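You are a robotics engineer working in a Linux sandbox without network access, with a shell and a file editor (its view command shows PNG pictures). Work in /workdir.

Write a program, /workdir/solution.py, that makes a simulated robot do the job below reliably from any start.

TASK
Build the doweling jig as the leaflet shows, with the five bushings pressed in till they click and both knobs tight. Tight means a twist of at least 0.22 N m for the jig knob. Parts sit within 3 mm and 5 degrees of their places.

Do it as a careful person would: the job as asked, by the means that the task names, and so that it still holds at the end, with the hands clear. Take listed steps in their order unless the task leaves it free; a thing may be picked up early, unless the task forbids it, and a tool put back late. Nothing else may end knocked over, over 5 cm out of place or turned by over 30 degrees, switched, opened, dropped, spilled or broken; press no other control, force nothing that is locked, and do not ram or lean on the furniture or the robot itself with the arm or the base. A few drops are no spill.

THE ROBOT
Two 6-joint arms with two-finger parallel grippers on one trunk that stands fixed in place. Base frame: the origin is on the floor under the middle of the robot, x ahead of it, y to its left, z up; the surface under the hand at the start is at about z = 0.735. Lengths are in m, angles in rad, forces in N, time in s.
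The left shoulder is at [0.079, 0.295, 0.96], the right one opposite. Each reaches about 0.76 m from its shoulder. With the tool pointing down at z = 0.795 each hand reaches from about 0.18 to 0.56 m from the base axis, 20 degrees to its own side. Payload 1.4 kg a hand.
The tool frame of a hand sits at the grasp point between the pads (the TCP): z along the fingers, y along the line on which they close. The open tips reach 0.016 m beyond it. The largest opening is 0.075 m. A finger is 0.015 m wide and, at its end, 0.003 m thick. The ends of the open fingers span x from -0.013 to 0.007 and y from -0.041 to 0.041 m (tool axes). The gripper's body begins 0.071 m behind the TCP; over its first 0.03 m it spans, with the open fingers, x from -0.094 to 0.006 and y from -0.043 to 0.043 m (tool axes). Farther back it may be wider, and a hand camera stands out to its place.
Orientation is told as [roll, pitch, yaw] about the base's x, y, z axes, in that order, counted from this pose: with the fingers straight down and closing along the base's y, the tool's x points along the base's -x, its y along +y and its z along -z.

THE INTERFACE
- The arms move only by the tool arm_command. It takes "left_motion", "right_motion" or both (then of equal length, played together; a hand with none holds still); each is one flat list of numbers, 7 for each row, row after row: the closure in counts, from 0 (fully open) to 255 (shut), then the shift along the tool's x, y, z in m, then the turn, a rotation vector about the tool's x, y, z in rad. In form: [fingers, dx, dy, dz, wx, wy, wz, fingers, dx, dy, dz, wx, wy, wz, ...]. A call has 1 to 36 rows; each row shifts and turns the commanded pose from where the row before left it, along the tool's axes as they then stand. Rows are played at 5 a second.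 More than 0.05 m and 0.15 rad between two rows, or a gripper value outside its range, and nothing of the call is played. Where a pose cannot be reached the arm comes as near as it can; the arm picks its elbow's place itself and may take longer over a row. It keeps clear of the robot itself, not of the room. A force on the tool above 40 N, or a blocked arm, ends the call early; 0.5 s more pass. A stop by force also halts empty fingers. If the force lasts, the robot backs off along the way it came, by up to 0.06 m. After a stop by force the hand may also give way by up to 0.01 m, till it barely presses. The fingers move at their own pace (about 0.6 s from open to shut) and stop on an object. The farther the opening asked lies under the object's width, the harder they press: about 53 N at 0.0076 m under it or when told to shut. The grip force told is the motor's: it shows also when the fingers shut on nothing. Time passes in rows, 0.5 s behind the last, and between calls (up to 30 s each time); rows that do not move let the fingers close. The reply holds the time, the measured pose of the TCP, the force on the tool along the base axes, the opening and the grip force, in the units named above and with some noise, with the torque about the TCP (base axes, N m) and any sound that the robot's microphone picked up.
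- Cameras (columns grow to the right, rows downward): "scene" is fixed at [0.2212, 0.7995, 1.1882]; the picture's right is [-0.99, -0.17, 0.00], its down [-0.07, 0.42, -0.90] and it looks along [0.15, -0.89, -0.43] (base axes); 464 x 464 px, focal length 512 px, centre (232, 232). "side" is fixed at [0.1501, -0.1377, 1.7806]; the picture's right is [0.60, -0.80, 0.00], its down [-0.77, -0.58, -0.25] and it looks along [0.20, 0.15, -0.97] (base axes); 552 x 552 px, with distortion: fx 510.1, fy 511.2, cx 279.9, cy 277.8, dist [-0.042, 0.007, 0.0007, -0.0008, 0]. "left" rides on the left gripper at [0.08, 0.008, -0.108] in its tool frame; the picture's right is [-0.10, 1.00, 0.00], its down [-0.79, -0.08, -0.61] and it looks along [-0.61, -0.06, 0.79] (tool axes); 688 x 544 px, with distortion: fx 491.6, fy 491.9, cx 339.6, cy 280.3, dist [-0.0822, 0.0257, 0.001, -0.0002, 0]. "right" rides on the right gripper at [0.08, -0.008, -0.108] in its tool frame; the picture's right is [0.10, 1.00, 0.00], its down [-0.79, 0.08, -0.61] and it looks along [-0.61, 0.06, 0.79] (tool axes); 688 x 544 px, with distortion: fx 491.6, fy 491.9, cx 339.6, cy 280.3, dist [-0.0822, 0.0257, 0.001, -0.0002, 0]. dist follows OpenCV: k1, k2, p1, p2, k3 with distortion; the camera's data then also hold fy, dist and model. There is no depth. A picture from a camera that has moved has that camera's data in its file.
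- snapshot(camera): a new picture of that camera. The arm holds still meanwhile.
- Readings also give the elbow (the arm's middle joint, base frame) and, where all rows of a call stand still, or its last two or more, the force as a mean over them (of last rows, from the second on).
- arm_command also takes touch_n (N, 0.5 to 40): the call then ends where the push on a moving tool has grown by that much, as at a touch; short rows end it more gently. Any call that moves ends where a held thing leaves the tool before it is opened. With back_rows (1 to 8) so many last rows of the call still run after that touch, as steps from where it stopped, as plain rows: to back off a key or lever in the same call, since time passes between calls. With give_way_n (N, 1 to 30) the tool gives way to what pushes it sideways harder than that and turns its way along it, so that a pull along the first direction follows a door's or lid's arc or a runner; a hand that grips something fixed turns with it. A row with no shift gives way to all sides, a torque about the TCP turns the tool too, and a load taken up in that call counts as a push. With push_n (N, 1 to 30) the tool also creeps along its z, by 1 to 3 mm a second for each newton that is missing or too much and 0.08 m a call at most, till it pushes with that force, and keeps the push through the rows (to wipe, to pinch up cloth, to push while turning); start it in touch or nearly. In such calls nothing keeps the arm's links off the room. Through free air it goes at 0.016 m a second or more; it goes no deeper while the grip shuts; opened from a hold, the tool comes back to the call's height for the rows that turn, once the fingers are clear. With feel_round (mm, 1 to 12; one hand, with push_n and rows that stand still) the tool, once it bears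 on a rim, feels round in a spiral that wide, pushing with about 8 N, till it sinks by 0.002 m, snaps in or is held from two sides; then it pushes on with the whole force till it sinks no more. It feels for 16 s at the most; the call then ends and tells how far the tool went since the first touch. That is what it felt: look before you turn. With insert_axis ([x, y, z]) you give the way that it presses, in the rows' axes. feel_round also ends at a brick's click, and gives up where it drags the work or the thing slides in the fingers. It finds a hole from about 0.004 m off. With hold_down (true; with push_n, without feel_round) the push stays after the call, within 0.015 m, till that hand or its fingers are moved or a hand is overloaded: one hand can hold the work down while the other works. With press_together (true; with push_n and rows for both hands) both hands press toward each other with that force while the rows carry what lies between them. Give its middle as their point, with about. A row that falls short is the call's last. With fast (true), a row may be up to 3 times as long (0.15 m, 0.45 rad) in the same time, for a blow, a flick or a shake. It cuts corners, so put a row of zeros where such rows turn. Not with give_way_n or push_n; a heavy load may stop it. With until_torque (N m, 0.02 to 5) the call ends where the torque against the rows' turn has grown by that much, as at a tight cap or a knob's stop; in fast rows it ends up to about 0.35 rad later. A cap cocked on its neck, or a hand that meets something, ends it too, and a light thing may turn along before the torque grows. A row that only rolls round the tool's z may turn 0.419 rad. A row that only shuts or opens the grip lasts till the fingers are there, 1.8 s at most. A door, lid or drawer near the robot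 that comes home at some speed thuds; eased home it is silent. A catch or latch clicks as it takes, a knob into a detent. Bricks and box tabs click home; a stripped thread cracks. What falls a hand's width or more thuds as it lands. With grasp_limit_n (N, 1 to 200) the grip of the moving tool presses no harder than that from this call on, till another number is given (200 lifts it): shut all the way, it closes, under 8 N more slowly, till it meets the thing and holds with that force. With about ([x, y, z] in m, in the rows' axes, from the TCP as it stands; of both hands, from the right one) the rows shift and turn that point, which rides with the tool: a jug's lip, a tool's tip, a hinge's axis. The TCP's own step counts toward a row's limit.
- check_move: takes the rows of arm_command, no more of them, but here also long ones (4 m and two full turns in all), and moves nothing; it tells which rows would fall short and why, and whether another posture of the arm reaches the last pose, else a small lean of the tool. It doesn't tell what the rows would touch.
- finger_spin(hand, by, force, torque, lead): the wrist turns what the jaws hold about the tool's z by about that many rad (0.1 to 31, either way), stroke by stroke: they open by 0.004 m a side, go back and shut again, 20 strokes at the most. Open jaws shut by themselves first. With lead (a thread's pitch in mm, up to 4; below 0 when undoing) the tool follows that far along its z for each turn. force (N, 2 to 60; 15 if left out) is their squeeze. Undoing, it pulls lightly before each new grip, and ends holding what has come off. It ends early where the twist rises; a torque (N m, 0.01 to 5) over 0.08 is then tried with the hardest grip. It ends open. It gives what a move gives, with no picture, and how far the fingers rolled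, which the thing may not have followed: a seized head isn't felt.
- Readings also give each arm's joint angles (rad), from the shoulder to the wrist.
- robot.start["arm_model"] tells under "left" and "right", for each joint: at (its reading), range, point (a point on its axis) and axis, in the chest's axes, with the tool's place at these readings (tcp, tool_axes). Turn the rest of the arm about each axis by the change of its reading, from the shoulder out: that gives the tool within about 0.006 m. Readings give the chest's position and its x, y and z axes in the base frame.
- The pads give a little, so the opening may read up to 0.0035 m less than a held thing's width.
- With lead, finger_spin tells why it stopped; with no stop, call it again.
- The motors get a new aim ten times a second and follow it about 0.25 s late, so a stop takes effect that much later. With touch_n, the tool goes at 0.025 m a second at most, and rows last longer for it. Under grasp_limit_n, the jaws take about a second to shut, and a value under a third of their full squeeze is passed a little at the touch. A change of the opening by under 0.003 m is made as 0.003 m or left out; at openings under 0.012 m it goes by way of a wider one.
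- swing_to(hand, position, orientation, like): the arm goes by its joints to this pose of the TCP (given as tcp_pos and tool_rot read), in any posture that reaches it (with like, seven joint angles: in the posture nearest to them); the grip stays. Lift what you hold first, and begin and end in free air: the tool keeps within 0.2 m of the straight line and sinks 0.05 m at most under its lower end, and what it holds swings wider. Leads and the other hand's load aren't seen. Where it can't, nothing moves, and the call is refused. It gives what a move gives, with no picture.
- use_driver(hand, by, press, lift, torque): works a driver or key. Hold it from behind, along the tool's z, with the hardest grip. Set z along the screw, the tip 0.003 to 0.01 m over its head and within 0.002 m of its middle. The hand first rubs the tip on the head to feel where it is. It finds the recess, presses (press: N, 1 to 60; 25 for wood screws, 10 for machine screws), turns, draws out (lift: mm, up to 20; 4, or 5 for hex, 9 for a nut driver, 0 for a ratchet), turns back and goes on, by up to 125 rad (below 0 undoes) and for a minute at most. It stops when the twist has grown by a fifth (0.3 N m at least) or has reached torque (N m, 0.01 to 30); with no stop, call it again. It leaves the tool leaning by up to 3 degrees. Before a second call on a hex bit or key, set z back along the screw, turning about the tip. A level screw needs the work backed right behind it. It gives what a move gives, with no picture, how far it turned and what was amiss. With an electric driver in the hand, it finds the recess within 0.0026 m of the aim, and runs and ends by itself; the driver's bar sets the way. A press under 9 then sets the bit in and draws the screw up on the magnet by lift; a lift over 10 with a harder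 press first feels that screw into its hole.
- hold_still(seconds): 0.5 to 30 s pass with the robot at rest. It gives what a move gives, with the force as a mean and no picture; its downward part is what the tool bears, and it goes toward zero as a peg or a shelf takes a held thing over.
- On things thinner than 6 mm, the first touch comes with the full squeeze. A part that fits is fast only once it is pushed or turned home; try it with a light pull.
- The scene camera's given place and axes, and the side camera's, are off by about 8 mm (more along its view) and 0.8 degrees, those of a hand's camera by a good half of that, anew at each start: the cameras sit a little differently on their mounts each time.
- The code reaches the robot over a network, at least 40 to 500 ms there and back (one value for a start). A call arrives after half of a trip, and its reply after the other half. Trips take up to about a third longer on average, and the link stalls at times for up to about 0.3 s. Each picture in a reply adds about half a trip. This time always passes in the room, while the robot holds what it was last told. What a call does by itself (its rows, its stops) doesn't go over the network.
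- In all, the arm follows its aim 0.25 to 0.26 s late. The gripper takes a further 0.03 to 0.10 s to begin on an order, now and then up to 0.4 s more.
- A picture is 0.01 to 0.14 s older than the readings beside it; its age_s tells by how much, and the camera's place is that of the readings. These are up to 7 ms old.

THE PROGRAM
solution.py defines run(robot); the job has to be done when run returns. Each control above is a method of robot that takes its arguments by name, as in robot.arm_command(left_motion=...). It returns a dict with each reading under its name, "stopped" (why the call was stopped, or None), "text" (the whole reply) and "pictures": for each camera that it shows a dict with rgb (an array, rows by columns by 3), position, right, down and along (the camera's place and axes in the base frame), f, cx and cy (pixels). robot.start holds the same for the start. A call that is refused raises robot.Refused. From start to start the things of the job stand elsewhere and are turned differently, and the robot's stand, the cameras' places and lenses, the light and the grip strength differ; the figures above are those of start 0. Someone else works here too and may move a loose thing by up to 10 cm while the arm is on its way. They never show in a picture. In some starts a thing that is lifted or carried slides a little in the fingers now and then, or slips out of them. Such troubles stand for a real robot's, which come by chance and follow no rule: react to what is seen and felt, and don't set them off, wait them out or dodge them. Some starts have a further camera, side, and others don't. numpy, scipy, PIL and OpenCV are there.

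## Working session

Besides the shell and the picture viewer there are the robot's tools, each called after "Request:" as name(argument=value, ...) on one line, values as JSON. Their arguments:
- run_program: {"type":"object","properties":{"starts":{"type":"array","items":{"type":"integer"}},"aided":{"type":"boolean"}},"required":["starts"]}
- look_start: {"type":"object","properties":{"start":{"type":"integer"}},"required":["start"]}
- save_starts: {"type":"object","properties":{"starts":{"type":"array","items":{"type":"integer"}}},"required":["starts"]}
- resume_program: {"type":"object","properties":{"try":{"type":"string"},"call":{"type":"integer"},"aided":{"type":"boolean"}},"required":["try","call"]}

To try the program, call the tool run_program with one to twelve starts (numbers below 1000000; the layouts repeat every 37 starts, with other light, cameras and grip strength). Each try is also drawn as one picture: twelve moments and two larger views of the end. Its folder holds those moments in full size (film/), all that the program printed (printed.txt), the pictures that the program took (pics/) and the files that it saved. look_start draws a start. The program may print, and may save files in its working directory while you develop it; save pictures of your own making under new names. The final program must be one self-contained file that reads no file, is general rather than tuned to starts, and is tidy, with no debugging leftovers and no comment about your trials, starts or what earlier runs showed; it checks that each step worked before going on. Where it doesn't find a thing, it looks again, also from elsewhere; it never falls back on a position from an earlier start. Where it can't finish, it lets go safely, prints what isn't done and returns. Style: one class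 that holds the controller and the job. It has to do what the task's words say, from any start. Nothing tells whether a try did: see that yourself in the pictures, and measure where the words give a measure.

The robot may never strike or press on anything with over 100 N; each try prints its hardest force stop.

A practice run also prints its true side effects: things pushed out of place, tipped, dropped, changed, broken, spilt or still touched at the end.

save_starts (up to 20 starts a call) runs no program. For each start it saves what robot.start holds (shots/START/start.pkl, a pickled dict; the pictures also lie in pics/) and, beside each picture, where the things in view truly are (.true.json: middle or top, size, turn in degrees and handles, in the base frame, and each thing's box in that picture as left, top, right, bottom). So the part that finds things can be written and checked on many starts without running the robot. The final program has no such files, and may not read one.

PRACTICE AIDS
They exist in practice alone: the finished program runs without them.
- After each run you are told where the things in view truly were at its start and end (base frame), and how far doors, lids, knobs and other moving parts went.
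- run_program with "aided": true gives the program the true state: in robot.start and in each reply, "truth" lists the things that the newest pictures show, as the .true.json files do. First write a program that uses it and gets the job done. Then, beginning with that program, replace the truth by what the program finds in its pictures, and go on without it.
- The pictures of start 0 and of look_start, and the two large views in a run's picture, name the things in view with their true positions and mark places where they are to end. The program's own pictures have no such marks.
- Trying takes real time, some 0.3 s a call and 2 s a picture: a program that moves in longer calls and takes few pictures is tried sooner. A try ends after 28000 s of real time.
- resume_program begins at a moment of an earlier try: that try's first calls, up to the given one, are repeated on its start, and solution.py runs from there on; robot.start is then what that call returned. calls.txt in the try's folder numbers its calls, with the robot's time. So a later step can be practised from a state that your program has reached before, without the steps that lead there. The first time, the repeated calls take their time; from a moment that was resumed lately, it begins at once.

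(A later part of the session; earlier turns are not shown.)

Request:
run_program(starts=[151,117,180,183,184,177,157,150,152,155,163,167], aided=true)

```text
start 151: the program ran to its end; ended at 1715 s after 1000 calls; force stops 0; side effects: none; picture: runs/027_start151/film.png
truly, at the start (base frame, m): jig bed middle [0.582, -0.09, 0.79], turned -97.0 degrees; jig fence middle [0.683, -0.102, 0.751], turned -96.0 degrees; jig stop middle [0.69, -0.32, 0.749], turned -162.0 degrees; guide bar middle [0.424, -0.109, 0.745], turned 69.0 degrees; turned spacer middle [0.521, 0.197, 0.755], turned 164.0 degrees; thick jig washer middle [0.443, -0.294, 0.739], turned -137.0 degrees; turned spacer middle [0.488, 0.276, 0.755], turned 32.0 degrees; thick jig washer middle [0.365, -0.305, 0.739], turned 50.0 degrees; small drill bushing middle [0.478, 0.136, 0.743], turned -145.0 degrees; medium drill bushing middle [0.5, 0.084, 0.744], turned -94.0 degrees; large drill bushing middle [0.725, 0.097, 0.748], turned -112.0 degrees; medium drill bushing middle [0.718, -0.223, 0.744], turned -29.0 degrees; small drill bushing middle [0.582, 0.203, 0.743], turned 95.0 degrees; jig knob middle [0.554, -0.291, 0.748], turned 177.0 degrees; jig knob middle [0.494, -0.392, 0.748], turned 39.0 degrees; raised panel middle [0.516, 0.41, 0.746], turned -93.0 degrees
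truly, at the end (base frame, m): jig bed middle [0.577, -0.093, 0.79], turned -98.0 degrees; jig fence middle [0.604, -0.097, 0.783], turned -98.0 degrees; jig stop middle [0.572, -0.022, 0.781], turned -98.0 degrees; guide bar middle [0.569, -0.092, 0.817], turned -98.0 degrees; turned spacer middle [0.554, -0.2, 0.787], turned 120.0 degrees; thick jig washer middle [0.554, -0.201, 0.831], turned 149.0 degrees; turned spacer middle [0.584, 0.018, 0.787], turned 71.0 degrees; thick jig washer middle [0.584, 0.018, 0.831], turned 162.0 degrees; small drill bushing middle [0.577, -0.03, 0.824], turned 143.0 degrees; medium drill bushing middle [0.573, -0.059, 0.824], turned 127.0 degrees; large drill bushing middle [0.569, -0.092, 0.824], turned -162.0 degrees; medium drill bushing middle [0.564, -0.124, 0.824], turned -85.0 degrees; small drill bushing middle [0.56, -0.153, 0.824], turned 48.0 degrees; jig knob middle [0.584, 0.017, 0.848], turned 168.0 degrees; jig knob middle [0.554, -0.201, 0.848], turned -9.0 degrees; raised panel middle [0.516, 0.41, 0.746], turned -93.0 degrees
Trying again: something is in the way of the right hand.
Trying again: something is in the way of the right hand.
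Trying again: something is in the way of the right hand.
Trying again: something is in the way of the right hand.
Trying again: the medium bushing is out of reach in this grip.
Trying again: something is in the way of the right hand.
Trying again: no hand could bring the medium bushing from where it lay.
Trying again: the fingers did not get the small bushing squarely.
Trying again: the small bushing has turned.
The jig is built.

start 117: the program ran to its end; ended at 1273 s after 794 calls; force stops 0; side effects: none; picture: runs/027_start117/film.png
truly, at the start (base frame, m): jig bed middle [0.382, -0.14, 0.79], turned -97.0 degrees; jig fence middle [0.512, -0.125, 0.751], turned -85.0 degrees; jig stop middle [0.447, -0.433, 0.749], turned 121.0 degrees; guide bar middle [0.247, -0.149, 0.745], turned -95.0 degrees; turned spacer middle [0.486, 0.013, 0.755], turned -91.0 degrees; thick jig washer middle [0.179, -0.42, 0.739], turned -55.0 degrees; turned spacer middle [0.335, 0.181, 0.755], turned 52.0 degrees; thick jig washer middle [0.183, -0.295, 0.739], turned -103.0 degrees; small drill bushing middle [0.543, 0.069, 0.743], turned -41.0 degrees; medium drill bushing middle [0.415, 0.223, 0.744], turned 132.0 degrees; large drill bushing middle [0.328, 0.109, 0.748], turned -45.0 degrees; medium drill bushing middle [0.26, 0.098, 0.744], turned 79.0 degrees; small drill bushing middle [0.495, 0.189, 0.743], turned 22.0 degrees; jig knob middle [0.367, -0.396, 0.748], turned 87.0 degrees; jig knob middle [0.253, -0.408, 0.748], turned -129.0 degrees; bushing holder middle [0.437, 0.111, 0.748], turned -96.0 degrees
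truly, at the end (base frame, m): jig bed middle [0.375, -0.136, 0.79], turned -94.0 degrees; jig fence middle [0.402, -0.138, 0.783], turned -94.0 degrees; jig stop middle [0.366, -0.066, 0.781], turned 86.0 degrees; guide bar middle [0.367, -0.136, 0.817], turned -94.0 degrees; turned spacer middle [0.359, -0.246, 0.787], turned -124.0 degrees; thick jig washer middle [0.359, -0.245, 0.831], turned -147.0 degrees; turned spacer middle [0.375, -0.026, 0.787], turned 33.0 degrees; thick jig washer middle [0.375, -0.026, 0.831], turned 61.0 degrees; small drill bushing middle [0.372, -0.074, 0.824], turned -158.0 degrees; medium drill bushing middle [0.364, -0.169, 0.824], turned 166.0 degrees; large drill bushing middle [0.367, -0.136, 0.824], turned 73.0 degrees; medium drill bushing middle [0.369, -0.103, 0.824], turned -84.0 degrees; small drill bushing middle [0.362, -0.198, 0.824], turned -80.0 degrees; jig knob middle [0.295, -0.377, 0.751], turned -33.0 degrees; jig knob middle [0.375, -0.026, 0.848], turned -86.0 degrees; raised panel middle [0.316, 0.36, 0.746], turned -93.0 degrees
Trying again: the fingers did not get the knob squarely.
Trying again: the fingers missed the knob.
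Trying again: the fingers missed the knob.
Trying again: the fingers missed the knob.
Trying again: the fingers missed the knob.
Trying again: the fingers missed the knob.
Trying again: the fingers missed the knob.
Trying again: the fingers missed the knob.
Trying again: the fingers missed the knob.
Trying again: the fingers missed the knob.
Trying again: the fingers missed the knob.
Stopped: the fingers missed the knob.
Not done: knob.

start 180: the program ran to its end; ended at 1718 s after 758 calls; force stops 0; side effects: none; picture: runs/027_start180/film.png
truly, at the start (base frame, m): jig bed middle [0.382, -0.04, 0.79], turned -97.0 degrees; jig fence middle [0.518, 0.043, 0.751], turned 98.0 degrees; jig stop middle [0.206, -0.327, 0.749], turned 67.0 degrees; guide bar middle [0.259, -0.022, 0.745], turned -95.0 degrees; turned spacer middle [0.327, 0.161, 0.755], turned -23.0 degrees; thick jig washer middle [0.461, -0.291, 0.739], turned 121.0 degrees; turned spacer middle [0.34, 0.287, 0.755], turned -96.0 degrees; thick jig washer middle [0.407, -0.363, 0.739], turned 73.0 degrees; small drill bushing middle [0.558, 0.212, 0.743], turned -62.0 degrees; medium drill bushing middle [0.204, 0.199, 0.744], turned -72.0 degrees; large drill bushing middle [0.344, 0.218, 0.748], turned -154.0 degrees; medium drill bushing middle [0.21, 0.152, 0.744], turned 164.0 degrees; small drill bushing middle [0.289, 0.308, 0.743], turned -154.0 degrees; jig knob middle [0.186, -0.02, 0.748], turned 177.0 degrees; jig knob middle [0.227, -0.253, 0.748], turned -120.0 degrees; bushing holder middle [0.428, 0.193, 0.748], turned -97.0 degrees
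truly, at the end (base frame, m): jig bed middle [0.382, -0.039, 0.79], turned -96.0 degrees; jig fence middle [0.409, -0.041, 0.783], turned 84.0 degrees; jig stop middle [0.375, 0.033, 0.781], turned -97.0 degrees; guide bar middle [0.375, -0.037, 0.817], turned -97.0 degrees; turned spacer middle [0.362, -0.147, 0.787], turned -41.0 degrees; thick jig washer middle [0.362, -0.147, 0.831], turned 144.0 degrees; turned spacer middle [0.387, 0.072, 0.787], turned 16.0 degrees; thick jig washer middle [0.387, 0.072, 0.831], turned 136.0 degrees; small drill bushing middle [0.382, 0.025, 0.824], turned -150.0 degrees; medium drill bushing middle [0.371, -0.07, 0.824], turned -146.0 degrees; large drill bushing middle [0.375, -0.037, 0.824], turned 172.0 degrees; medium drill bushing middle [0.378, -0.004, 0.824], turned -159.0 degrees; small drill bushing middle [0.368, -0.099, 0.824], turned -60.0 degrees; jig knob middle [0.169, 0.009, 0.748], turned -167.0 degrees; jig knob middle [0.386, 0.072, 0.848], turned 175.0 degrees; raised panel middle [0.316, 0.46, 0.746], turned -93.0 degrees
Trying again: something is in the way of the right hand.
Trying again: no hand could bring the knob from where it lay.
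Trying again: no hand could bring the knob from where it lay.
Trying again: no hand could bring the knob from where it lay.
Trying again: no hand could bring the knob from where it lay.
Trying again: no hand could bring the knob from where it lay.
Trying again: no hand could bring the knob from where it lay.
Trying again: no hand could bring the knob from where it lay.
Trying again: no hand could bring the knob from where it lay.
Trying again: no hand could bring the knob from where it lay.
Trying again: no hand could bring the knob from where it lay.
Trying again: no hand could bring the knob from where it lay.
Stopped: no hand could bring the knob from where it lay.
Not done: knob.

start 183: the program ran to its end; ended at 1410 s after 806 calls; force stops 0; side effects: none; picture: runs/027_start183/film.png
truly, at the start (base frame, m): jig bed middle [0.432, -0.14, 0.79], turned -97.0 degrees; jig fence middle [0.58, -0.333, 0.751], turned 84.0 degrees; jig stop middle [0.239, -0.333, 0.749], turned -124.0 degrees; guide bar middle [0.289, -0.115, 0.745], turned -96.0 degrees; turned spacer middle [0.6, 0.148, 0.755], turned -65.0 degrees; thick jig washer middle [0.5, -0.415, 0.739], turned -157.0 degrees; turned spacer middle [0.302, 0.153, 0.755], turned 93.0 degrees; thick jig washer middle [0.553, -0.196, 0.739], turned 103.0 degrees; small drill bushing middle [0.298, 0.204, 0.743], turned -130.0 degrees; medium drill bushing middle [0.575, 0.029, 0.744], turned -173.0 degrees; large drill bushing middle [0.307, 0.06, 0.748], turned -101.0 degrees; medium drill bushing middle [0.4, 0.136, 0.744], turned 29.0 degrees; small drill bushing middle [0.581, -0.192, 0.743], turned -149.0 degrees; jig knob middle [0.32, -0.361, 0.748], turned -61.0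 degrees; jig knob middle [0.351, -0.43, 0.748], turned 133.0 degrees; bushing holder middle [0.478, 0.093, 0.748], turned -97.0 degrees
truly, at the end (base frame, m): jig bed middle [0.433, -0.141, 0.79], turned -93.0 degrees; jig fence middle [0.461, -0.143, 0.783], turned 87.0 degrees; jig stop middle [0.422, -0.071, 0.781], turned -94.0 degrees; guide bar middle [0.425, -0.141, 0.817], turned -93.0 degrees; turned spacer middle [0.419, -0.251, 0.787], turned -116.0 degrees; thick jig washer middle [0.431, -0.031, 0.831], turned -101.0 degrees; turned spacer middle [0.432, -0.031, 0.787], turned 151.0 degrees; thick jig washer middle [0.419, -0.25, 0.831], turned 101.0 degrees; small drill bushing middle [0.429, -0.079, 0.824], turned 134.0 degrees; medium drill bushing middle [0.423, -0.174, 0.824], turned -83.0 degrees; large drill bushing middle [0.425, -0.141, 0.824], turned -135.0 degrees; medium drill bushing middle [0.427, -0.108, 0.824], turned -79.0 degrees; small drill bushing middle [0.422, -0.203, 0.824], turned -84.0 degrees; jig knob middle [0.431, -0.031, 0.848], turned 164.0 degrees; jig knob middle [0.419, -0.251, 0.848], turned 140.0 degrees; raised panel middle [0.366, 0.36, 0.746], turned -93.0 degrees
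Trying again: something is in the way of the right hand.
The jig is built.

start 184: the program ran to its end; ended at 1530 s after 920 calls; force stops 0; side effects: none; picture: runs/027_start184/film.png
truly, at the start (base frame, m): jig bed middle [0.452, -0.194, 0.79], turned 76.0 degrees; jig fence middle [0.528, -0.454, 0.751], turned -36.0 degrees; jig stop middle [0.424, -0.424, 0.749], turned 177.0 degrees; guide bar middle [0.312, -0.177, 0.745], turned -98.0 degrees; turned spacer middle [0.387, 0.067, 0.755], turned 152.0 degrees; thick jig washer middle [0.31, -0.488, 0.739], turned -152.0 degrees; turned spacer middle [0.286, 0.02, 0.755], turned 165.0 degrees; thick jig washer middle [0.576, -0.341, 0.739], turned -1.0 degrees; small drill bushing middle [0.385, 0.151, 0.743], turned -108.0 degrees; medium drill bushing middle [0.586, -0.001, 0.744], turned 42.0 degrees; large drill bushing middle [0.522, 0.14, 0.748], turned -106.0 degrees; medium drill bushing middle [0.618, 0.102, 0.744], turned 99.0 degrees; small drill bushing middle [0.32, 0.077, 0.743], turned -54.0 degrees; jig knob middle [0.235, -0.402, 0.748], turned 49.0 degrees; jig knob middle [0.317, -0.39, 0.748], turned 106.0 degrees; knob stile middle [0.365, 0.527, 0.756], turned 83.0 degrees
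truly, at the end (base frame, m): jig bed middle [0.442, -0.191, 0.79], turned 79.0 degrees; jig fence middle [0.415, -0.185, 0.783], turned 79.0 degrees; jig stop middle [0.443, -0.262, 0.781], turned 79.0 degrees; guide bar middle [0.45, -0.192, 0.817], turned -101.0 degrees; turned spacer middle [0.471, -0.084, 0.787], turned -20.0 degrees; thick jig washer middle [0.43, -0.3, 0.831], turned -92.0 degrees; turned spacer middle [0.429, -0.3, 0.787], turned -49.0 degrees; thick jig washer middle [0.471, -0.084, 0.831], turned 14.0 degrees; small drill bushing middle [0.462, -0.131, 0.824], turned 155.0 degrees; medium drill bushing middle [0.456, -0.16, 0.824], turned 116.0 degrees; large drill bushing middle [0.45, -0.192, 0.824], turned -131.0 degrees; medium drill bushing middle [0.444, -0.225, 0.824], turned 121.0 degrees; small drill bushing middle [0.438, -0.253, 0.824], turned 138.0 degrees; jig knob middle [0.429, -0.3, 0.848], turned 135.0 degrees; jig knob middle [0.471, -0.084, 0.848], turned 49.0 degrees; knob stile middle [0.365, 0.527, 0.756], turned 83.0 degrees
Trying again: something is in the way of the left hand.
Trying again: the medium bushing would not go to its place.
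The jig is built.

start 177: the program ran to its end; ended at 1298 s after 799 calls; force stops 0; side effects: none; picture: runs/027_start177/film.png
truly, at the start (base frame, m): jig bed middle [0.382, -0.14, 0.79], turned -97.0 degrees; jig fence middle [0.496, -0.183, 0.751], turned 79.0 degrees; jig stop middle [0.229, -0.369, 0.749], turned 51.0 degrees; guide bar middle [0.262, -0.127, 0.745], turned -98.0 degrees; turned spacer middle [0.518, 0.043, 0.755], turned 126.0 degrees; thick jig washer middle [0.419, -0.458, 0.739], turned 137.0 degrees; turned spacer middle [0.554, 0.188, 0.755], turned -108.0 degrees; thick jig washer middle [0.186, -0.139, 0.739], turned 137.0 degrees; small drill bushing middle [0.351, 0.117, 0.743], turned 152.0 degrees; medium drill bushing middle [0.528, -0.043, 0.744], turned 171.0 degrees; large drill bushing middle [0.331, 0.212, 0.748], turned -28.0 degrees; medium drill bushing middle [0.305, 0.041, 0.744], turned -153.0 degrees; small drill bushing middle [0.266, 0.138, 0.743], turned 132.0 degrees; jig knob middle [0.37, -0.365, 0.748], turned 179.0 degrees; jig knob middle [0.458, -0.362, 0.748], turned 155.0 degrees; bushing holder middle [0.428, 0.093, 0.748], turned -97.0 degrees
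truly, at the end (base frame, m): jig bed middle [0.367, -0.13, 0.79], turned -104.0 degrees; jig fence middle [0.393, -0.137, 0.783], turned 76.0 degrees; jig stop middle [0.37, -0.058, 0.781], turned 75.0 degrees; guide bar middle [0.359, -0.127, 0.817], turned -105.0 degrees; turned spacer middle [0.332, -0.234, 0.787], turned 50.0 degrees; thick jig washer middle [0.386, -0.021, 0.831], turned -5.0 degrees; turned spacer middle [0.386, -0.021, 0.787], turned 70.0 degrees; thick jig washer middle [0.332, -0.234, 0.831], turned 34.0 degrees; small drill bushing middle [0.344, -0.187, 0.824], turned -100.0 degrees; medium drill bushing middle [0.351, -0.159, 0.824], turned -94.0 degrees; large drill bushing middle [0.359, -0.127, 0.824], turned 1.0 degrees; medium drill bushing middle [0.368, -0.095, 0.824], turned 180.0 degrees; small drill bushing middle [0.375, -0.067, 0.824], turned 146.0 degrees; jig knob middle [0.386, -0.021, 0.848], turned 9.0 degrees; jig knob middle [0.332, -0.234, 0.848], turned 141.0 degrees; raised panel middle [0.316, 0.36, 0.746], turned -93.0 degrees
The jig is built.

start 157: the program ran to its end; ended at 1558 s after 905 calls; force stops 0; side effects: none; picture: runs/027_start157/film.png
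truly, at the start (base frame, m): jig bed middle [0.382, -0.04, 0.79], turned -97.0 degrees; jig fence middle [0.527, -0.068, 0.751], turned 80.0 degrees; jig stop middle [0.452, -0.286, 0.749], turned -127.0 degrees; guide bar middle [0.252, -0.031, 0.745], turned -90.0 degrees; turned spacer middle [0.322, 0.283, 0.755], turned -58.0 degrees; thick jig washer middle [0.262, -0.236, 0.739], turned 143.0 degrees; turned spacer middle [0.263, 0.141, 0.755], turned 102.0 degrees; thick jig washer middle [0.222, -0.313, 0.739], turned 106.0 degrees; small drill bushing middle [0.536, 0.059, 0.743], turned 1.0 degrees; medium drill bushing middle [0.286, 0.191, 0.744], turned -32.0 degrees; large drill bushing middle [0.337, 0.193, 0.748], turned 107.0 degrees; medium drill bushing middle [0.537, 0.228, 0.744], turned 145.0 degrees; small drill bushing middle [0.233, 0.271, 0.743], turned -158.0 degrees; jig knob middle [0.325, -0.318, 0.748], turned -49.0 degrees; jig knob middle [0.188, -0.071, 0.748], turned -120.0 degrees; bushing holder middle [0.428, 0.193, 0.748], turned -97.0 degrees
truly, at the end (base frame, m): jig bed middle [0.381, -0.04, 0.79], turned -96.0 degrees; jig fence middle [0.409, -0.043, 0.783], turned 84.0 degrees; jig stop middle [0.374, 0.031, 0.781], turned -96.0 degrees; guide bar middle [0.372, -0.038, 0.817], turned -96.0 degrees; turned spacer middle [0.385, 0.07, 0.787], turned -91.0 degrees; thick jig washer middle [0.384, 0.071, 0.831], turned 33.0 degrees; turned spacer middle [0.36, -0.148, 0.787], turned 52.0 degrees; thick jig washer middle [0.361, -0.148, 0.831], turned 160.0 degrees; small drill bushing middle [0.366, -0.1, 0.824], turned 178.0 degrees; medium drill bushing middle [0.376, -0.005, 0.824], turned -170.0 degrees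; large drill bushing middle [0.372, -0.038, 0.824], turned -140.0 degrees; medium drill bushing middle [0.369, -0.071, 0.824], turned -146.0 degrees; small drill bushing middle [0.379, 0.024, 0.824], turned -8.0 degrees; jig knob middle [0.385, 0.071, 0.848], turned 44.0 degrees; jig knob middle [0.361, -0.148, 0.848], turned 29.0 degrees; raised panel middle [0.316, 0.46, 0.746], turned -93.0 degrees
Trying again: the small bushing is not where it was.
The jig is built.

start 150: the program ran to its end; ended at 1489 s after 823 calls; force stops 0; side effects: none; picture: runs/027_start150/film.png
truly, at the start (base frame, m): jig bed middle [0.482, -0.04, 0.79], turned -97.0 degrees; jig fence middle [0.587, -0.126, 0.751], turned 90.0 degrees; jig stop middle [0.382, -0.26, 0.749], turned 151.0 degrees; guide bar middle [0.313, 0.03, 0.745], turned -105.0 degrees; turned spacer middle [0.417, 0.197, 0.755], turned 11.0 degrees; thick jig washer middle [0.618, 0.002, 0.739], turned -108.0 degrees; turned spacer middle [0.339, 0.208, 0.755], turned -7.0 degrees; thick jig washer middle [0.481, -0.298, 0.739], turned 121.0 degrees; small drill bushing middle [0.471, 0.311, 0.743], turned -127.0 degrees; medium drill bushing middle [0.624, 0.194, 0.744], turned -8.0 degrees; large drill bushing middle [0.338, 0.285, 0.748], turned 95.0 degrees; medium drill bushing middle [0.403, 0.135, 0.744], turned -77.0 degrees; small drill bushing middle [0.626, 0.255, 0.743], turned 89.0 degrees; jig knob middle [0.461, -0.232, 0.748], turned 119.0 degrees; jig knob middle [0.335, -0.154, 0.748], turned 180.0 degrees; bushing holder middle [0.528, 0.193, 0.748], turned -97.0 degrees
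truly, at the end (base frame, m): jig bed middle [0.481, -0.041, 0.79], turned -97.0 degrees; jig fence middle [0.508, -0.045, 0.783], turned 83.0 degrees; jig stop middle [0.475, 0.03, 0.781], turned 83.0 degrees; guide bar middle [0.474, -0.041, 0.817], turned -97.0 degrees; turned spacer middle [0.459, -0.149, 0.787], turned -93.0 degrees; thick jig washer middle [0.459, -0.149, 0.831], turned -103.0 degrees; turned spacer middle [0.487, 0.069, 0.787], turned -151.0 degrees; thick jig washer middle [0.488, 0.069, 0.831], turned 80.0 degrees; small drill bushing middle [0.481, 0.021, 0.824], turned 110.0 degrees; medium drill bushing middle [0.469, -0.074, 0.824], turned -161.0 degrees; large drill bushing middle [0.474, -0.041, 0.824], turned 147.0 degrees; medium drill bushing middle [0.478, -0.008, 0.824], turned -173.0 degrees; small drill bushing middle [0.466, -0.102, 0.824], turned -87.0 degrees; jig knob middle [0.459, -0.149, 0.848], turned -66.0 degrees; jig knob middle [0.487, 0.069, 0.848], turned 178.0 degrees; raised panel middle [0.416, 0.46, 0.746], turned -93.0 degrees
Trying again: the spacer is not where it was.
Trying again: something is in the way of the left hand.
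The jig is built.

start 152: the program ran to its end; ended at 1182 s after 653 calls; force stops 0; side effects: none; picture: runs/027_start152/film.png
truly, at the start (base frame, m): jig bed middle [0.481, -0.24, 0.79], turned -97.0 degrees; jig fence middle [0.595, -0.272, 0.751], turned -88.0 degrees; jig stop middle [0.349, -0.404, 0.749], turned -119.0 degrees; guide bar middle [0.332, -0.188, 0.745], turned -109.0 degrees; turned spacer middle [0.433, 0.052, 0.755], turned -5.0 degrees; thick jig washer middle [0.622, -0.561, 0.739], turned 5.0 degrees; turned spacer middle [0.424, 0.117, 0.755], turned 96.0 degrees; thick jig washer middle [0.421, -0.45, 0.739], turned -2.0 degrees; small drill bushing middle [0.632, -0.076, 0.743], turned 90.0 degrees; medium drill bushing middle [0.391, -0.001, 0.744], turned 100.0 degrees; large drill bushing middle [0.372, 0.097, 0.748], turned -138.0 degrees; medium drill bushing middle [0.347, -0.024, 0.744], turned 41.0 degrees; small drill bushing middle [0.594, 0.09, 0.743], turned -64.0 degrees; jig knob middle [0.549, -0.458, 0.748], turned -30.0 degrees; jig knob middle [0.477, -0.458, 0.748], turned -84.0 degrees; knob stile middle [0.415, 0.477, 0.756], turned 83.0 degrees
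truly, at the end (base frame, m): jig bed middle [0.482, -0.24, 0.79], turned -96.0 degrees; jig fence middle [0.51, -0.243, 0.783], turned -96.0 degrees; jig stop middle [0.475, -0.169, 0.781], turned -96.0 degrees; guide bar middle [0.474, -0.238, 0.817], turned 84.0 degrees; turned spacer middle [0.486, -0.13, 0.787], turned -30.0 degrees; thick jig washer middle [0.622, -0.561, 0.739], turned 5.0 degrees; turned spacer middle [0.461, -0.348, 0.787], turned 30.0 degrees; thick jig washer middle [0.421, -0.45, 0.739], turned -2.0 degrees; small drill bushing middle [0.632, -0.076, 0.743], turned 90.0 degrees; medium drill bushing middle [0.477, -0.205, 0.824], turned -97.0 degrees; large drill bushing middle [0.474, -0.238, 0.824], turned -170.0 degrees; medium drill bushing middle [0.146, -0.069, 0.055], turned 121.0 degrees; small drill bushing middle [0.481, -0.177, 0.824], turned 141.0 degrees; jig knob middle [0.549, -0.458, 0.748], turned -30.0 degrees; jig knob middle [0.477, -0.458, 0.748], turned -84.0 degrees; knob stile middle [0.415, 0.477, 0.756], turned 83.0 degrees
Trying again: the medium bushing slipped out.
Trying again: the large bushing is not where it was.
Trying again: no medium bushing was found.
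Trying again: no medium bushing was found.
Trying again: no medium bushing was found.
Trying again: no medium bushing was found.
Trying again: no medium bushing was found.
Trying again: no medium bushing was found.
Trying again: no medium bushing was found.
Trying again: no medium bushing was found.
Trying again: no medium bushing was found.
Trying again: no medium bushing was found.
Trying again: no medium bushing was found.
Stopped: no medium bushing was found.
Not done: medium bushing, small bushing, washer, washer, knob, knob.

start 155: the program ran to its end; ended at 1509 s after 770 calls; force stops 0; side effects: none; picture: runs/027_start155/film.png
truly, at the start (base frame, m): jig bed middle [0.482, -0.19, 0.79], turned -97.0 degrees; jig fence middle [0.583, -0.202, 0.751], turned -96.0 degrees; jig stop middle [0.635, -0.228, 0.749], turned -178.0 degrees; guide bar middle [0.349, -0.202, 0.745], turned -95.0 degrees; turned spacer middle [0.443, 0.023, 0.755], turned -153.0 degrees; thick jig washer middle [0.506, -0.379, 0.739], turned -116.0 degrees; turned spacer middle [0.599, -0.069, 0.755], turned -10.0 degrees; thick jig washer middle [0.355, -0.421, 0.739], turned -39.0 degrees; small drill bushing middle [0.373, 0.108, 0.743], turned -177.0 degrees; medium drill bushing middle [0.434, 0.163, 0.744], turned -62.0 degrees; large drill bushing middle [0.486, 0.154, 0.748], turned -127.0 degrees; medium drill bushing middle [0.336, 0.025, 0.744], turned -14.0 degrees; small drill bushing middle [0.353, 0.062, 0.743], turned -2.0 degrees; jig knob middle [0.507, -0.47, 0.748], turned 73.0 degrees; jig knob middle [0.6, -0.403, 0.748], turned -179.0 degrees; knob stile middle [0.415, 0.527, 0.756], turned 83.0 degrees
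truly, at the end (base frame, m): jig bed middle [0.475, -0.19, 0.79], turned -94.0 degrees; jig fence middle [0.503, -0.193, 0.783], turned -94.0 degrees; jig stop middle [0.465, -0.119, 0.781], turned 86.0 degrees; guide bar middle [0.468, -0.189, 0.817], turned -94.0 degrees; turned spacer middle [0.475, -0.08, 0.787], turned -19.0 degrees; thick jig washer middle [0.459, -0.299, 0.831], turned -103.0 degrees; turned spacer middle [0.46, -0.299, 0.787], turned -28.0 degrees; thick jig washer middle [0.475, -0.08, 0.831], turned 153.0 degrees; small drill bushing middle [0.463, -0.251, 0.824], turned -93.0 degrees; medium drill bushing middle [0.465, -0.222, 0.824], turned -82.0 degrees; large drill bushing middle [0.468, -0.189, 0.824], turned -115.0 degrees; medium drill bushing middle [0.47, -0.156, 0.824], turned -123.0 degrees; small drill bushing middle [0.472, -0.128, 0.824], turned 130.0 degrees; jig knob middle [0.475, -0.08, 0.848], turned 91.0 degrees; jig knob middle [0.46, -0.299, 0.848], turned -158.0 degrees; knob stile middle [0.415, 0.527, 0.756], turned 83.0 degrees
Trying again: something is in the way of the right hand.
Trying again: something is in the way of the right hand.
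Trying again: something is in the way of the right hand.
Trying again: something is in the way of the right hand.
Trying again: the knob is out of reach in this grip.
The jig is built.

start 163: the program ran to its end; ended at 1223 s after 719 calls; force stops 0; side effects: none; picture: runs/027_start163/film.png
truly, at the start (base frame, m): jig bed middle [0.432, -0.19, 0.79], turned -97.0 degrees; jig fence middle [0.571, -0.221, 0.751], turned -78.0 degrees; jig stop middle [0.253, -0.409, 0.749], turned 87.0 degrees; guide bar middle [0.298, -0.165, 0.745], turned -96.0 degrees; turned spacer middle [0.37, 0.159, 0.755], turned -76.0 degrees; thick jig washer middle [0.523, -0.426, 0.739], turned -82.0 degrees; turned spacer middle [0.292, 0.063, 0.755], turned -42.0 degrees; thick jig washer middle [0.224, -0.459, 0.739], turned 49.0 degrees; small drill bushing middle [0.276, 0.129, 0.743], turned 117.0 degrees; medium drill bushing middle [0.386, -0.002, 0.744], turned -174.0 degrees; large drill bushing middle [0.366, 0.071, 0.748], turned 109.0 degrees; medium drill bushing middle [0.633, -0.027, 0.744], turned -177.0 degrees; small drill bushing middle [0.536, -0.095, 0.743], turned -72.0 degrees; jig knob middle [0.29, -0.341, 0.748], turned -179.0 degrees; jig knob middle [0.425, -0.416, 0.748], turned 87.0 degrees; bushing holder middle [0.478, 0.043, 0.748], turned -97.0 degrees
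truly, at the end (base frame, m): jig bed middle [0.439, -0.194, 0.79], turned -92.0 degrees; jig fence middle [0.466, -0.195, 0.783], turned 88.0 degrees; jig stop middle [0.426, -0.123, 0.781], turned 87.0 degrees; guide bar middle [0.431, -0.194, 0.817], turned -92.0 degrees; turned spacer middle [0.427, -0.303, 0.787], turned -138.0 degrees; thick jig washer middle [0.427, -0.303, 0.831], turned 104.0 degrees; turned spacer middle [0.434, -0.083, 0.787], turned -67.0 degrees; thick jig washer middle [0.434, -0.084, 0.831], turned 159.0 degrees; small drill bushing middle [0.433, -0.132, 0.824], turned 160.0 degrees; medium drill bushing middle [0.432, -0.161, 0.824], turned -81.0 degrees; large drill bushing middle [0.431, -0.194, 0.824], turned 93.0 degrees; medium drill bushing middle [0.43, -0.227, 0.824], turned -104.0 degrees; small drill bushing middle [0.429, -0.256, 0.824], turned -71.0 degrees; jig knob middle [0.434, -0.083, 0.848], turned 58.0 degrees; jig knob middle [0.427, -0.303, 0.848], turned -86.0 degrees; raised panel middle [0.366, 0.31, 0.746], turned -93.0 degrees
The jig is built.

start 167: the program ran to its end; ended at 1528 s after 859 calls; force stops 0; side effects: none; picture: runs/027_start167/film.png
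truly, at the start (base frame, m): jig bed middle [0.482, -0.14, 0.79], turned -97.0 degrees; jig fence middle [0.583, -0.152, 0.751], turned -96.0 degrees; jig stop middle [0.501, -0.321, 0.749], turned -81.0 degrees; guide bar middle [0.355, -0.138, 0.745], turned -94.0 degrees; turned spacer middle [0.373, 0.028, 0.755], turned 68.0 degrees; thick jig washer middle [0.294, -0.171, 0.739], turned -27.0 degrees; turned spacer middle [0.45, 0.209, 0.755], turned -63.0 degrees; thick jig washer middle [0.391, -0.329, 0.739], turned 49.0 degrees; small drill bushing middle [0.45, 0.075, 0.743], turned 146.0 degrees; medium drill bushing middle [0.655, 0.096, 0.744], turned -101.0 degrees; large drill bushing middle [0.599, -0.009, 0.748], turned -129.0 degrees; medium drill bushing middle [0.638, -0.258, 0.744], turned -88.0 degrees; small drill bushing middle [0.613, 0.073, 0.743], turned -25.0 degrees; jig knob middle [0.477, -0.421, 0.748], turned -66.0 degrees; jig knob middle [0.371, -0.393, 0.748], turned -125.0 degrees; bushing holder middle [0.528, 0.093, 0.748], turned -97.0 degrees
truly, at the end (base frame, m): jig bed middle [0.482, -0.141, 0.79], turned -93.0 degrees; jig fence middle [0.509, -0.143, 0.783], turned -93.0 degrees; jig stop middle [0.47, -0.071, 0.781], turned -93.0 degrees; guide bar middle [0.473, -0.141, 0.817], turned -93.0 degrees; turned spacer middle [0.479, -0.031, 0.787], turned 39.0 degrees; thick jig washer middle [0.478, -0.031, 0.831], turned -146.0 degrees; turned spacer middle [0.468, -0.251, 0.787], turned 109.0 degrees; thick jig washer middle [0.469, -0.25, 0.831], turned 62.0 degrees; small drill bushing middle [0.47, -0.203, 0.824], turned -81.0 degrees; medium drill bushing middle [0.471, -0.174, 0.824], turned -66.0 degrees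; large drill bushing middle [0.473, -0.141, 0.824], turned -130.0 degrees; medium drill bushing middle [0.474, -0.108, 0.824], turned -89.0 degrees; small drill bushing middle [0.476, -0.079, 0.824], turned -149.0 degrees; jig knob middle [0.468, -0.251, 0.848], turned 141.0 degrees; jig knob middle [0.479, -0.031, 0.848], turned -51.0 degrees; raised panel middle [0.416, 0.36, 0.746], turned -93.0 degrees
Trying again: the fence is not where it was.
The jig is built.
```

```bash
cd /workdir; f=runs/027_start117/notes.txt; n=$(grep -n "checkpoint knob" $f | tail -1 | cut -d: -f1); sed -n "$n,\$p" $f | grep -v "sight \(stop\|spacer\|bar\)" | cut -c1-200 | head -70
```

```text
[644 1075s] == checkpoint knob
[644 1075s] plan knob right cost 0.0 stage False lean 0>0 roll 0 aslant 0 0s
[647 1084s]   sight knob 0.89 in tool [ 0.02 -0.06 -0.41] [0.07 0.18 0.47]
[647 1084s]   refind knob 1.47 TRUE [0.367, -0.396, 0.748] y87.0 t0
[656 1094s]   picked knob width 45.9/38 0.1
[656 1094s] MISHAP the fingers did not get the knob squarely
[661 1099s]   look_at [ 0.38 -0.38  0.73] 0.2 ['right']
[661 1099s]    sightings [ 0.38 -0.38] [('knob', 1.08), ('knob', 0.73), ('knob', 0.55)]
[661 1099s]   sight knob 0.80 in tool [-0.19  0.03  0.52] [ 0.12 -0.18 -0.22]
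[661 1099s]   found knob 1.08 [ 394.85 -382.08  743.66]
[661 1099s] plan knob right cost 0.7 stage False lean 24>30 roll 0 aslant 0 0s
[664 1106s]   sight knob 0.78 in tool [-1.1  1.   1. ] [-0.84  0.11 -1.89]
[664 1106s]   refind knob 1.16 TRUE [0.373, -0.39, 0.751] y83.0 t56
[670 1113s]   picked knob width 39.8/38 58.0
[673 1120s]   sight knob 0.86 in tool [ 1.42  0.46 -1.23] [-0.   -0.53  0.34]
[673 1120s]   sight bed 0.96 in tool [-1.85 -1.68 -1.08] [ 0.23 -0.19 -0.1 ]
[675 1122s]   sight knob 0.86 in tool [ 1.42  0.46 -1.21] [-0.03 -0.52  0.34]
[675 1122s]   sight bed 0.97 in tool [-0.19 -0.77 -0.05] [ 0.05 -0.06  0.08]
[678 1126s]   feed 2 calls from [ 0.24  0.18 10.61] [ 0.25 -0.12 -0.19] to [ 2.03 -1.48 10.13] [-0.6, -0.5, 2.4] TRUE [0.361, -0.245, 0.858] y-106.0 t8
[678 1126s]    track knob bias [0. 0.] 10.4 10.1
[681 1130s]   stroke 64/66 F4 [0.03] [(0.79, -94.0), (0.858, -170.0), (0.848, -86.0)]
[682 1132s]   pull False 6.6 [-0.1, 0.4, -1.0] TRUE [0.361, -0.248, 0.865] y-170.0 t7 [([0.375, -0.136, 0.79], 0)]
[686 1136s]   sight knob 0.84 in tool [ 1.34  0.44 -1.16] [-0.04 -0.54  0.35]
[686 1136s]   sight bed 0.97 in tool [-0.54 -0.28 -0.25] [ 0.05 -0.06 -0.05]
[688 1138s]   sight knob 0.85 in tool [ 1.32  0.43 -1.13] [-0.02 -0.52  0.34]
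[688 1138s]   sight bed 0.97 in tool [0.1  0.14 0.32] [-0.01 -0.03 -0.01]
[691 1142s]   feed 2 calls from [-0.16  0.03 11.09] [-0.14  0.02  0.06] to [ 2.28 -1.96 10.31] [0.3, 0.2, 3.7] TRUE [0.361, -0.245, 0.858] y-106.0 t8
[691 1142s]    track knob bias [0. 0.] 10.7 10.3
[694 1146s]   stroke 64/66 F4 [0.03] [(0.79, -94.0), (0.858, -170.0), (0.848, -86.0)]
[695 1148s]   pull False 7.2 [-0.1, 0.3, 0.4] TRUE [0.363, -0.248, 0.865] y-170.0 t7 [([0.375, -0.136, 0.79], 0)]
[699 1152s]   sight knob 0.83 in tool [ 1.29  0.39 -1.12] [-0.03 -0.49  0.38]
[699 1152s]   sight bed 0.95 in tool [-0.53 -0.32 -0.22] [ 0.05 -0.07 -0.03]
[701 1154s]   sight knob 0.85 in tool [ 1.24  0.39 -1.07] [-0.04 -0.52  0.34]
[701 1154s]   sight bed 0.97 in tool [-0.06 -0.05  0.1 ] [ 0.01 -0.03 -0.01]
[703 1156s]   feed 2 calls from [-0.12  0.12 11.02] [-0.26  0.13  0.07] to [ 1.5  -1.45 10.22] [-0.2, -0.1, 2.5] TRUE [0.36, -0.245, 0.858] y-106.0 t7
[703 1156s]    track knob bias [0. 0.] 10.4 10.2
[706 1161s]   stroke 64/66 F4 [0.06] [(0.79, -94.0), (0.858, -170.0), (0.848, -86.0)]
[710 1164s]   sight bed 0.85 in tool [1.42 0.28 0.74] [-0.25  0.15  0.22]
[710 1164s]   sight knob 0.23 in tool [0. 0. 0.] [0. 0. 0.]
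[714 1169s]   look_at [ 0.36 -0.23  0.85] 0.08 ['right']
[714 1169s]   sight bed 0.97 in tool [-0.83  0.9  -0.27] [-0.   -0.06 -0.31]
[714 1169s]   sight knob 0.75 in tool [3.53 2.87 2.69] [-0.17 -0.48  1.33]
[716 1172s]   sight bed 0.93 in tool [-0.41 -2.55 -0.17] [ 0.23 -0.05  0.34]
[716 1172s]   sight knob 0.60 in tool [ 0.3  -0.55 -2.55] [-0.06  0.   -1.51]
[721 1183s]   stroke 178/180 F0 [0.03] [(0.79, -94.0), (0.858, 14.0), (0.848, -86.0)]
[722 1184s]   ! arm_command None ['heard: thud']
[727 1192s] MISHAP the fingers missed the knob
[729 1193s]   sight bed 0.92 in tool [-0.31 -0.04  0.09] [ 0.    0.02 -0.04]
[729 1193s]   sight knob 0.27 in tool [0. 0. 0.] [0. 0. 0.]
[734 1200s] MISHAP the fingers missed the knob
[736 1201s]   sight bed 0.93 in tool [-0.06  0.05  0.14] [-0.02  0.03 -0.  ]
[736 1201s]   sight knob 0.22 in tool [0. 0. 0.] [0. 0. 0.]
[741 1208s] MISHAP the fingers missed the knob
[743 1210s]   sight bed 0.92 in tool [-0.13 -0.07  0.09] [ 0.    0.01 -0.1 ]
[743 1210s]   sight knob 0.25 in tool [0. 0. 0.] [0. 0. 0.]
[748 1217s] MISHAP the fingers missed the knob
[750 1218s]   sight bed 0.92 in tool [ 0.16 -0.71  0.12] [0.04 0.03 0.11]
[750 1218s]   sight knob 0.25 in tool [0. 0. 0.] [0. 0. 0.]
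[754 1224s] MISHAP the fingers missed the knob
[756 1226s]   sight bed 0.92 in tool [ 0.29 -0.29  0.12] [0.   0.04 0.02]
[756 1226s]   sight knob 0.23 in tool [0. 0. 0.] [0. 0. 0.]
[761 1232s] MISHAP the fingers missed the knob
[763 1234s]   sight bed 0.93 in tool [-0.12  0.02  0.07] [-0.01  0.01 -0.03]
[763 1234s]   sight knob 0.24 in tool [0. 0. 0.] [0. 0. 0.]
[768 1240s] MISHAP the fingers missed the knob
[770 1242s]   sight bed 0.92 in tool [ 0.35 -0.24  0.1 ] [ 0.01  0.05 -0.02]
[770 1242s]   sight knob 0.26 in tool [0. 0. 0.] [0. 0. 0.]
[774 1247s] MISHAP the fingers missed the knob
[776 1249s]   sight bed 0.92 in tool [-0.23 -0.79 -0.02] [0.06 0.   0.07]
[776 1249s]   sight knob 0.28 in tool [0. 0. 0.] [0. 0. 0.]
```

```bash
cd /workdir; f=runs/027_start180/notes.txt; n=$(grep -n "checkpoint knob" $f | tail -1 | cut -d: -f1); sed -n "$n,\$p" $f | grep -v "sight \|sightings\|look_at" | cut -c1-200 | head -50; echo; f=runs/027_start152/notes.txt; grep -B14 -A22 "MISHAP the medium bushing slipped" $f | grep -v "sight " | cut -c1-260
```

```text
[662 1213s] == checkpoint knob
[662 1213s] plan_push 59.604704307840585 left [-0.01  0.05  0.  ] TRUE [0.186, -0.02, 0.748] y177.0 t0
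[665 1248s]   refind knob 0.78 TRUE [0.186, -0.02, 0.748] y177.0 t0
[669 1258s] MISHAP no hand could bring the knob from where it lay
[677 1269s]   found knob 0.45 [163.  10. 735.]
[677 1269s] plan_push inf None None TRUE [0.169, 0.009, 0.748] y-167.0 t0
[677 1269s] MISHAP no hand could bring the knob from where it lay
[685 1311s]   found knob 0.46 [162.5    9.93 735.  ]
[685 1311s] plan_push inf None None TRUE [0.169, 0.009, 0.748] y-167.0 t0
[685 1311s] MISHAP no hand could bring the knob from where it lay
[693 1352s]   found knob 0.49 [163.07   9.   735.  ]
[693 1352s] plan_push inf None None TRUE [0.169, 0.009, 0.748] y-167.0 t0
[693 1352s] MISHAP no hand could bring the knob from where it lay
[701 1393s]   found knob 0.43 [162.5    9.57 735.  ]
[701 1393s] plan_push inf None None TRUE [0.169, 0.009, 0.748] y-167.0 t0
[701 1393s] MISHAP no hand could bring the knob from where it lay
[709 1434s]   found knob 0.46 [162.71   9.79 735.  ]
[709 1434s] plan_push inf None None TRUE [0.169, 0.009, 0.748] y-167.0 t0
[709 1434s] MISHAP no hand could bring the knob from where it lay
[717 1478s]   found knob 0.45 [162.71   9.36 735.  ]
[717 1478s] plan_push inf None None TRUE [0.169, 0.009, 0.748] y-167.0 t0
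[717 1478s] MISHAP no hand could bring the knob from where it lay
[725 1519s]   found knob 0.48 [162.86   9.93 735.  ]
[725 1519s] plan_push inf None None TRUE [0.169, 0.009, 0.748] y-167.0 t0
[725 1519s] MISHAP no hand could bring the knob from where it lay
[733 1559s]   found knob 0.48 [163.07   9.36 735.  ]
[733 1559s] plan_push inf None None TRUE [0.169, 0.009, 0.748] y-167.0 t0
[733 1559s] MISHAP no hand could bring the knob from where it lay
[741 1601s]   found knob 0.43 [163.07   9.71 735.  ]
[741 1601s] plan_push inf None None TRUE [0.169, 0.009, 0.748] y-167.0 t0
[741 1601s] MISHAP no hand could bring the knob from where it lay
[749 1641s]   found knob 0.42 [162.71   9.79 735.  ]
[749 1641s] plan_push inf None None TRUE [0.169, 0.009, 0.748] y-167.0 t0
[749 1641s] MISHAP no hand could bring the knob from where it lay
[757 1682s]   found knob 0.43 [163.07  10.29 735.  ]
[757 1682s] plan_push inf None None TRUE [0.169, 0.009, 0.748] y-167.0 t0

[294 488s]   press 8 [2.6, 1.6, 8.7] [-0.98  1.56 -1.28] lean 0
[295 489s]   press 16 [-0.3, -0.3, 14.0] [-2.19  0.76 -2.66] lean 0
[296 491s]   press 22 [-0.3, -0.8, 19.6] [-2.69  1.23 -4.06] lean 0
[297 492s]   ! arm_command None ['heard: snap']
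[297 492s]   press 27 [0.0, 0.4, 23.5] [-4.35  0.62 -7.39] lean 0
[298 493s] == checkpoint medium bushing
[298 493s] plan medium bushing right cost 2.0 stage False lean 39>40 roll 0 aslant 0 3s
[301 501s]   refind medium bushing 0.89 TRUE [0.345, -0.022, 0.744] y91.0 t79
[306 508s]   picked medium bushing width 18.3/20 57.1
[307 510s]   ! arm_command stopped in row 7 (right hand): the held thing left the tool; the commanded pose is now the measured one ['heard: thud', 'stopped in row 7 (right hand): the held thing left the tool; the commanded pose is now the measured one']
[307 510s] MISHAP the medium bushing slipped out
[308 514s]   ! arm_command None ['heard: thud']
[310 514s]   look_at [ 0.34 -0.04  0.73] 0.2 ['right']
[310 514s]    sightings [ 0.25 -0.1 ] [('medium', 0.2), ('medium', 0.14), ('medium', 0.09)]
[313 518s]   look_at [ 0.26 -0.11  0.74] 0.1 ['right']
[317 528s]   look_at [0.44 0.06 0.73] 0.2 ['left']
[321 540s]   look_at [ 0.44 -0.14  0.73] 0.2 ['right']
[324 544s]   look_at [ 0.24 -0.14  0.73] 0.2 ['right']
[324 544s]    sightings [0.28 0.01] [('medium', 0.25), ('medium', 0.09), ('medium', 0.02)]
[324 544s]    sightings [ 0.27 -0.06] [('medium', 0.25), ('medium', 0.08), ('medium', 0.07)]
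[327 549s]   look_at [0.27 0.02 0.74] 0.1 ['right']
[327 549s]    sightings [0.27 0.02] [('medium', 0.22), ('medium', 0.06), ('medium', -0.0)]
[330 553s]   look_at [ 0.26 -0.08  0.74] 0.1 ['right']
[333 559s]   look_at [0.24 0.06 0.73] 0.2 ['right']
[333 559s]    sightings [0.25 0.23] [('medium', 0.33), ('medium', 0.21), ('medium', -1.0)]
[337 570s]   look_at [0.24 0.22 0.74] 0.1 ['left']
[360 628s]   look_at [0.45 0.28 0.74] 0.1 ['left']
[363 631s]   look_at [0.37 0.28 0.74] 0.1 ['left']
[366 634s]   look_at [0.36 0.25 0.74] 0.1 ['left']
[370 639s]   look_at [ 0.24 -0.28  0.74] 0.1 ['right']
[373 644s]   look_at [ 0.27 -0.58  0.74] 0.1 ['right']
[377 652s]   look_at [0.28 0.04 0.74] 0.1 ['left']
[377 652s]    sightings [0.28 0.04] [('medium', 0.25), ('medium', 0.03), ('medium', -0.01)]
```

```bash
cd /workdir; for s in 151 155 183 184 150 180; do echo "== $s"; grep -v "sight \|sightings\|look_at\|  press\|track" runs/027_start$s/notes.txt | grep -B3 "MISHAP something" | cut -c1-210; done
```

```text
== 151
[396 637s] == checkpoint medium bushing
[396 637s] plan_push 57.81999248958361 right [-0.05  0.02  0.  ] TRUE [0.718, -0.223, 0.744] y-29.0 t79
[399 650s]   refind medium bushing 0.93 TRUE [0.718, -0.222, 0.744] y15.0 t79
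[401 652s] MISHAP something is in the way of the right hand
[403 655s] plan_push 59.09617238471194 right [-0.04 -0.03  0.  ] TRUE [0.716, -0.221, 0.744] y14.0 t79
[406 670s]   refind medium bushing 0.74 TRUE [0.716, -0.221, 0.744] y14.0 t79
[409 674s] MISHAP something is in the way of the right hand
[411 676s] plan medium bushing right cost 16.4 stage [ 0.38 -0.21] lean 50>72 roll 0 aslant 1 10s
[414 690s]   picked medium bushing width 50.9/29 0.1
[414 690s] MISHAP something is in the way of the right hand
[416 692s] plan medium bushing right cost 18.3 stage [ 0.38 -0.21] lean 50>72 roll 0 aslant 1 9s
[418 704s]   picked medium bushing width 50.9/29 0.1
[418 704s] MISHAP something is in the way of the right hand
--
[423 720s] MISHAP the medium bushing is out of reach in this grip
[425 723s] plan_push 58.38101827317705 right [-0.01 -0.05  0.  ] TRUE [0.716, -0.221, 0.744] y16.0 t79
[428 735s]   refind medium bushing 0.74 TRUE [0.716, -0.221, 0.744] y16.0 t79
[430 738s] MISHAP something is in the way of the right hand
== 155
[604 1148s] == checkpoint knob
[604 1148s] plan knob right cost 0.6 stage False lean 25>25 roll 0 aslant 0 0s
[606 1156s]   picked knob width 60.4/38 0.0
[606 1156s] MISHAP something is in the way of the right hand
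[608 1158s] plan knob right cost 1.0 stage False lean 25>25 roll 0 aslant 0 0s
[611 1162s]   refind knob 0.88 TRUE [0.6, -0.403, 0.748] y-179.0 t0
[614 1167s]   picked knob width 45.4/38 0.1
[614 1167s] MISHAP something is in the way of the right hand
[616 1170s] plan knob right cost 1.6 stage False lean 25>25 roll 0 aslant 1 0s
[619 1175s]   refind knob 0.82 TRUE [0.604, -0.406, 0.748] y169.0 t0
[627 1187s]   picked knob width 45.4/38 0.1
[627 1187s] MISHAP something is in the way of the right hand
[628 1188s]   ! arm_command None ["right hand out of reach, approached as far as the arm can: row 1 (row 1: the arm can't take that pose from this posture; short by 0.006 m and 0.017 rad)"]
[629 1190s] plan knob right cost 2.0 stage False lean 30>30 roll 0 aslant 0 0s
[631 1194s]   picked knob width 60.4/38 0.0
[631 1194s] MISHAP something is in the way of the right hand
== 183
[482 818s] plan washer right cost 0.1 stage False lean 5>5 roll 0 aslant 0 1s
[485 823s]   refind washer 0.71 TRUE [0.552, -0.196, 0.739] y103.0 t0
[492 832s]   picked washer width 34.0/26 0.1
[492 832s] MISHAP something is in the way of the right hand
== 184
[344 539s] plan medium bushing left cost 5.9 stage [0.32 0.02] lean 21>85 roll 0 aslant 0 23s
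[348 566s]   refind medium bushing 0.61 TRUE [0.586, -0.001, 0.744] y42.0 t79
[359 578s]   picked medium bushing width 28.4/20 0.1
[359 578s] MISHAP something is in the way of the left hand
== 150
[439 767s] plan small bushing left cost 2.1 stage False lean 39>40 roll 0 aslant 0 1s
[442 776s]   refind small bushing 1.14 TRUE [0.365, 0.251, 0.743] y71.0 t79
[451 787s]   picked small bushing width 25.5/17 0.1
[451 787s] MISHAP something is in the way of the left hand
== 180
[246 416s] plan medium bushing right cost 3.1 stage False lean 35>45 roll 0 aslant 0 2s
[250 431s]   refind medium bushing 1.02 TRUE [0.21, 0.152, 0.744] y164.0 t79
[259 443s]   picked medium bushing width 27.4/20 0.2
[259 443s] MISHAP something is in the way of the right hand
```

```bash
cd /workdir; cat tmp/lead4.py; grep "^32 \|^9 \|^29 " tmp/t13_after.txt tmp/t13_motor.txt | cut -c1-220
```

```text
exec(open('/workdir/dev/lab.py').read())
def leads(run):
    L=load_log(run); J=JigBuilder.__new__(JigBuilder); J.reading=L[0][3]; cmd={h:J.read_tool(h) for h in HANDS}
    for n,call,kw,o in L[1:]:
        if 'left_tcp_pos' not in o: continue
        before={h:J.read_tool(h) for h in HANDS}; J.reading=o
        for h in HANDS:
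            if h+'_motion' in kw:
                R=np.reshape(kw[h+'_motion'],(-1,7))[:,1:]; c0=cmd[h]
                for r in R: cmd[h]=cmd[h]@pose(r[:3],rot(r[3:]))
                ref=before[h] if o['stopped'] else J.read_tool(h)
                yield n,h,R,twist_between(ref,cmd[h]),solve_joints(h,cmd[h])-solve_joints(h,ref),o,twist_between(before[h],J.read_tool(h)),solve_joints(h,ref)
                if o['stopped'] or 'out of reach' in o['text']: cmd[h]=J.read_tool(h)
if __name__=='__main__':
  for run in sys.argv[1:]:
    print(run)
    for n,h,R,t,dq,o,mv,q in leads(run):
        if o[h+'_gripper_width']<0.005 and norm(t[:3])>0.03: print(n,h[0],len(R),'lead',t[:3]*1000,round(norm(t[:3])*1000),f'{norm(t[3:]):.2f}','dq',dq,o[h+'_force'],'mv',round(norm(mv[:3])*1000,1),(o['stopped'] or '')[:50],'snap'*('snap' in o['text']))
tmp/t13_after.txt:9 r0.6 r0.8 l0.0 l0.8 r0.0 [l2.8> r1.3(-50) [l3.0> l1.5(-50) l0.1(-5) [l3.2> l1.6(-50) [l4.5> l1.5(-50) r0.2 r0.0 r0.3 r1.4 42s
tmp/t13_after.txt:29 r0.0 r0.7 l0.2 r1.2 r0.0 r1.3(-50) l3.1(-50) l0.6(25) [r4.8> l1.9(-50) [l3.2> r1.6(-45) r0.0 r0.9 r0.0 r0.0 28s
tmp/t13_after.txt:32 r1.7 l0.8 l0.0 l0.8 r0.0 l1.5(-50) l2.0(40) l0.1(-5) [l4.5> l1.6(-50) [l3.0> l1.5(-50) r0.2 r0.0 l1.4 r0.0 18s
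tmp/t13_motor.txt:9 r0.6 r0.8 l0.0 l0.8 r0.0 [l2.8> r1.3(-50) [l3.0> l1.5(-50) l0.1(-5) [l3.2> l1.6(-50) [l4.5> l1.5(-50) r0.2 r0.0 r0.3 r3.4 74s
tmp/t13_motor.txt:29 r0.0 r0.7 l0.2 r1.2 r0.0 r1.3(-50) l3.1(-50) l0.6(25) [r4.8> l1.9(-50) [l3.2> r1.6(-45) r0.0 r3.4 r0.0 r0.0 40s
tmp/t13_motor.txt:32 r1.7 l0.8 l0.0 l0.8 r0.0 l1.5(-50) r3.2(45) l0.1(-5) [l4.5> l1.6(-50) [l3.0> l1.5(-50) r0.2 r0.0 r1.7 r4.7 33s
```

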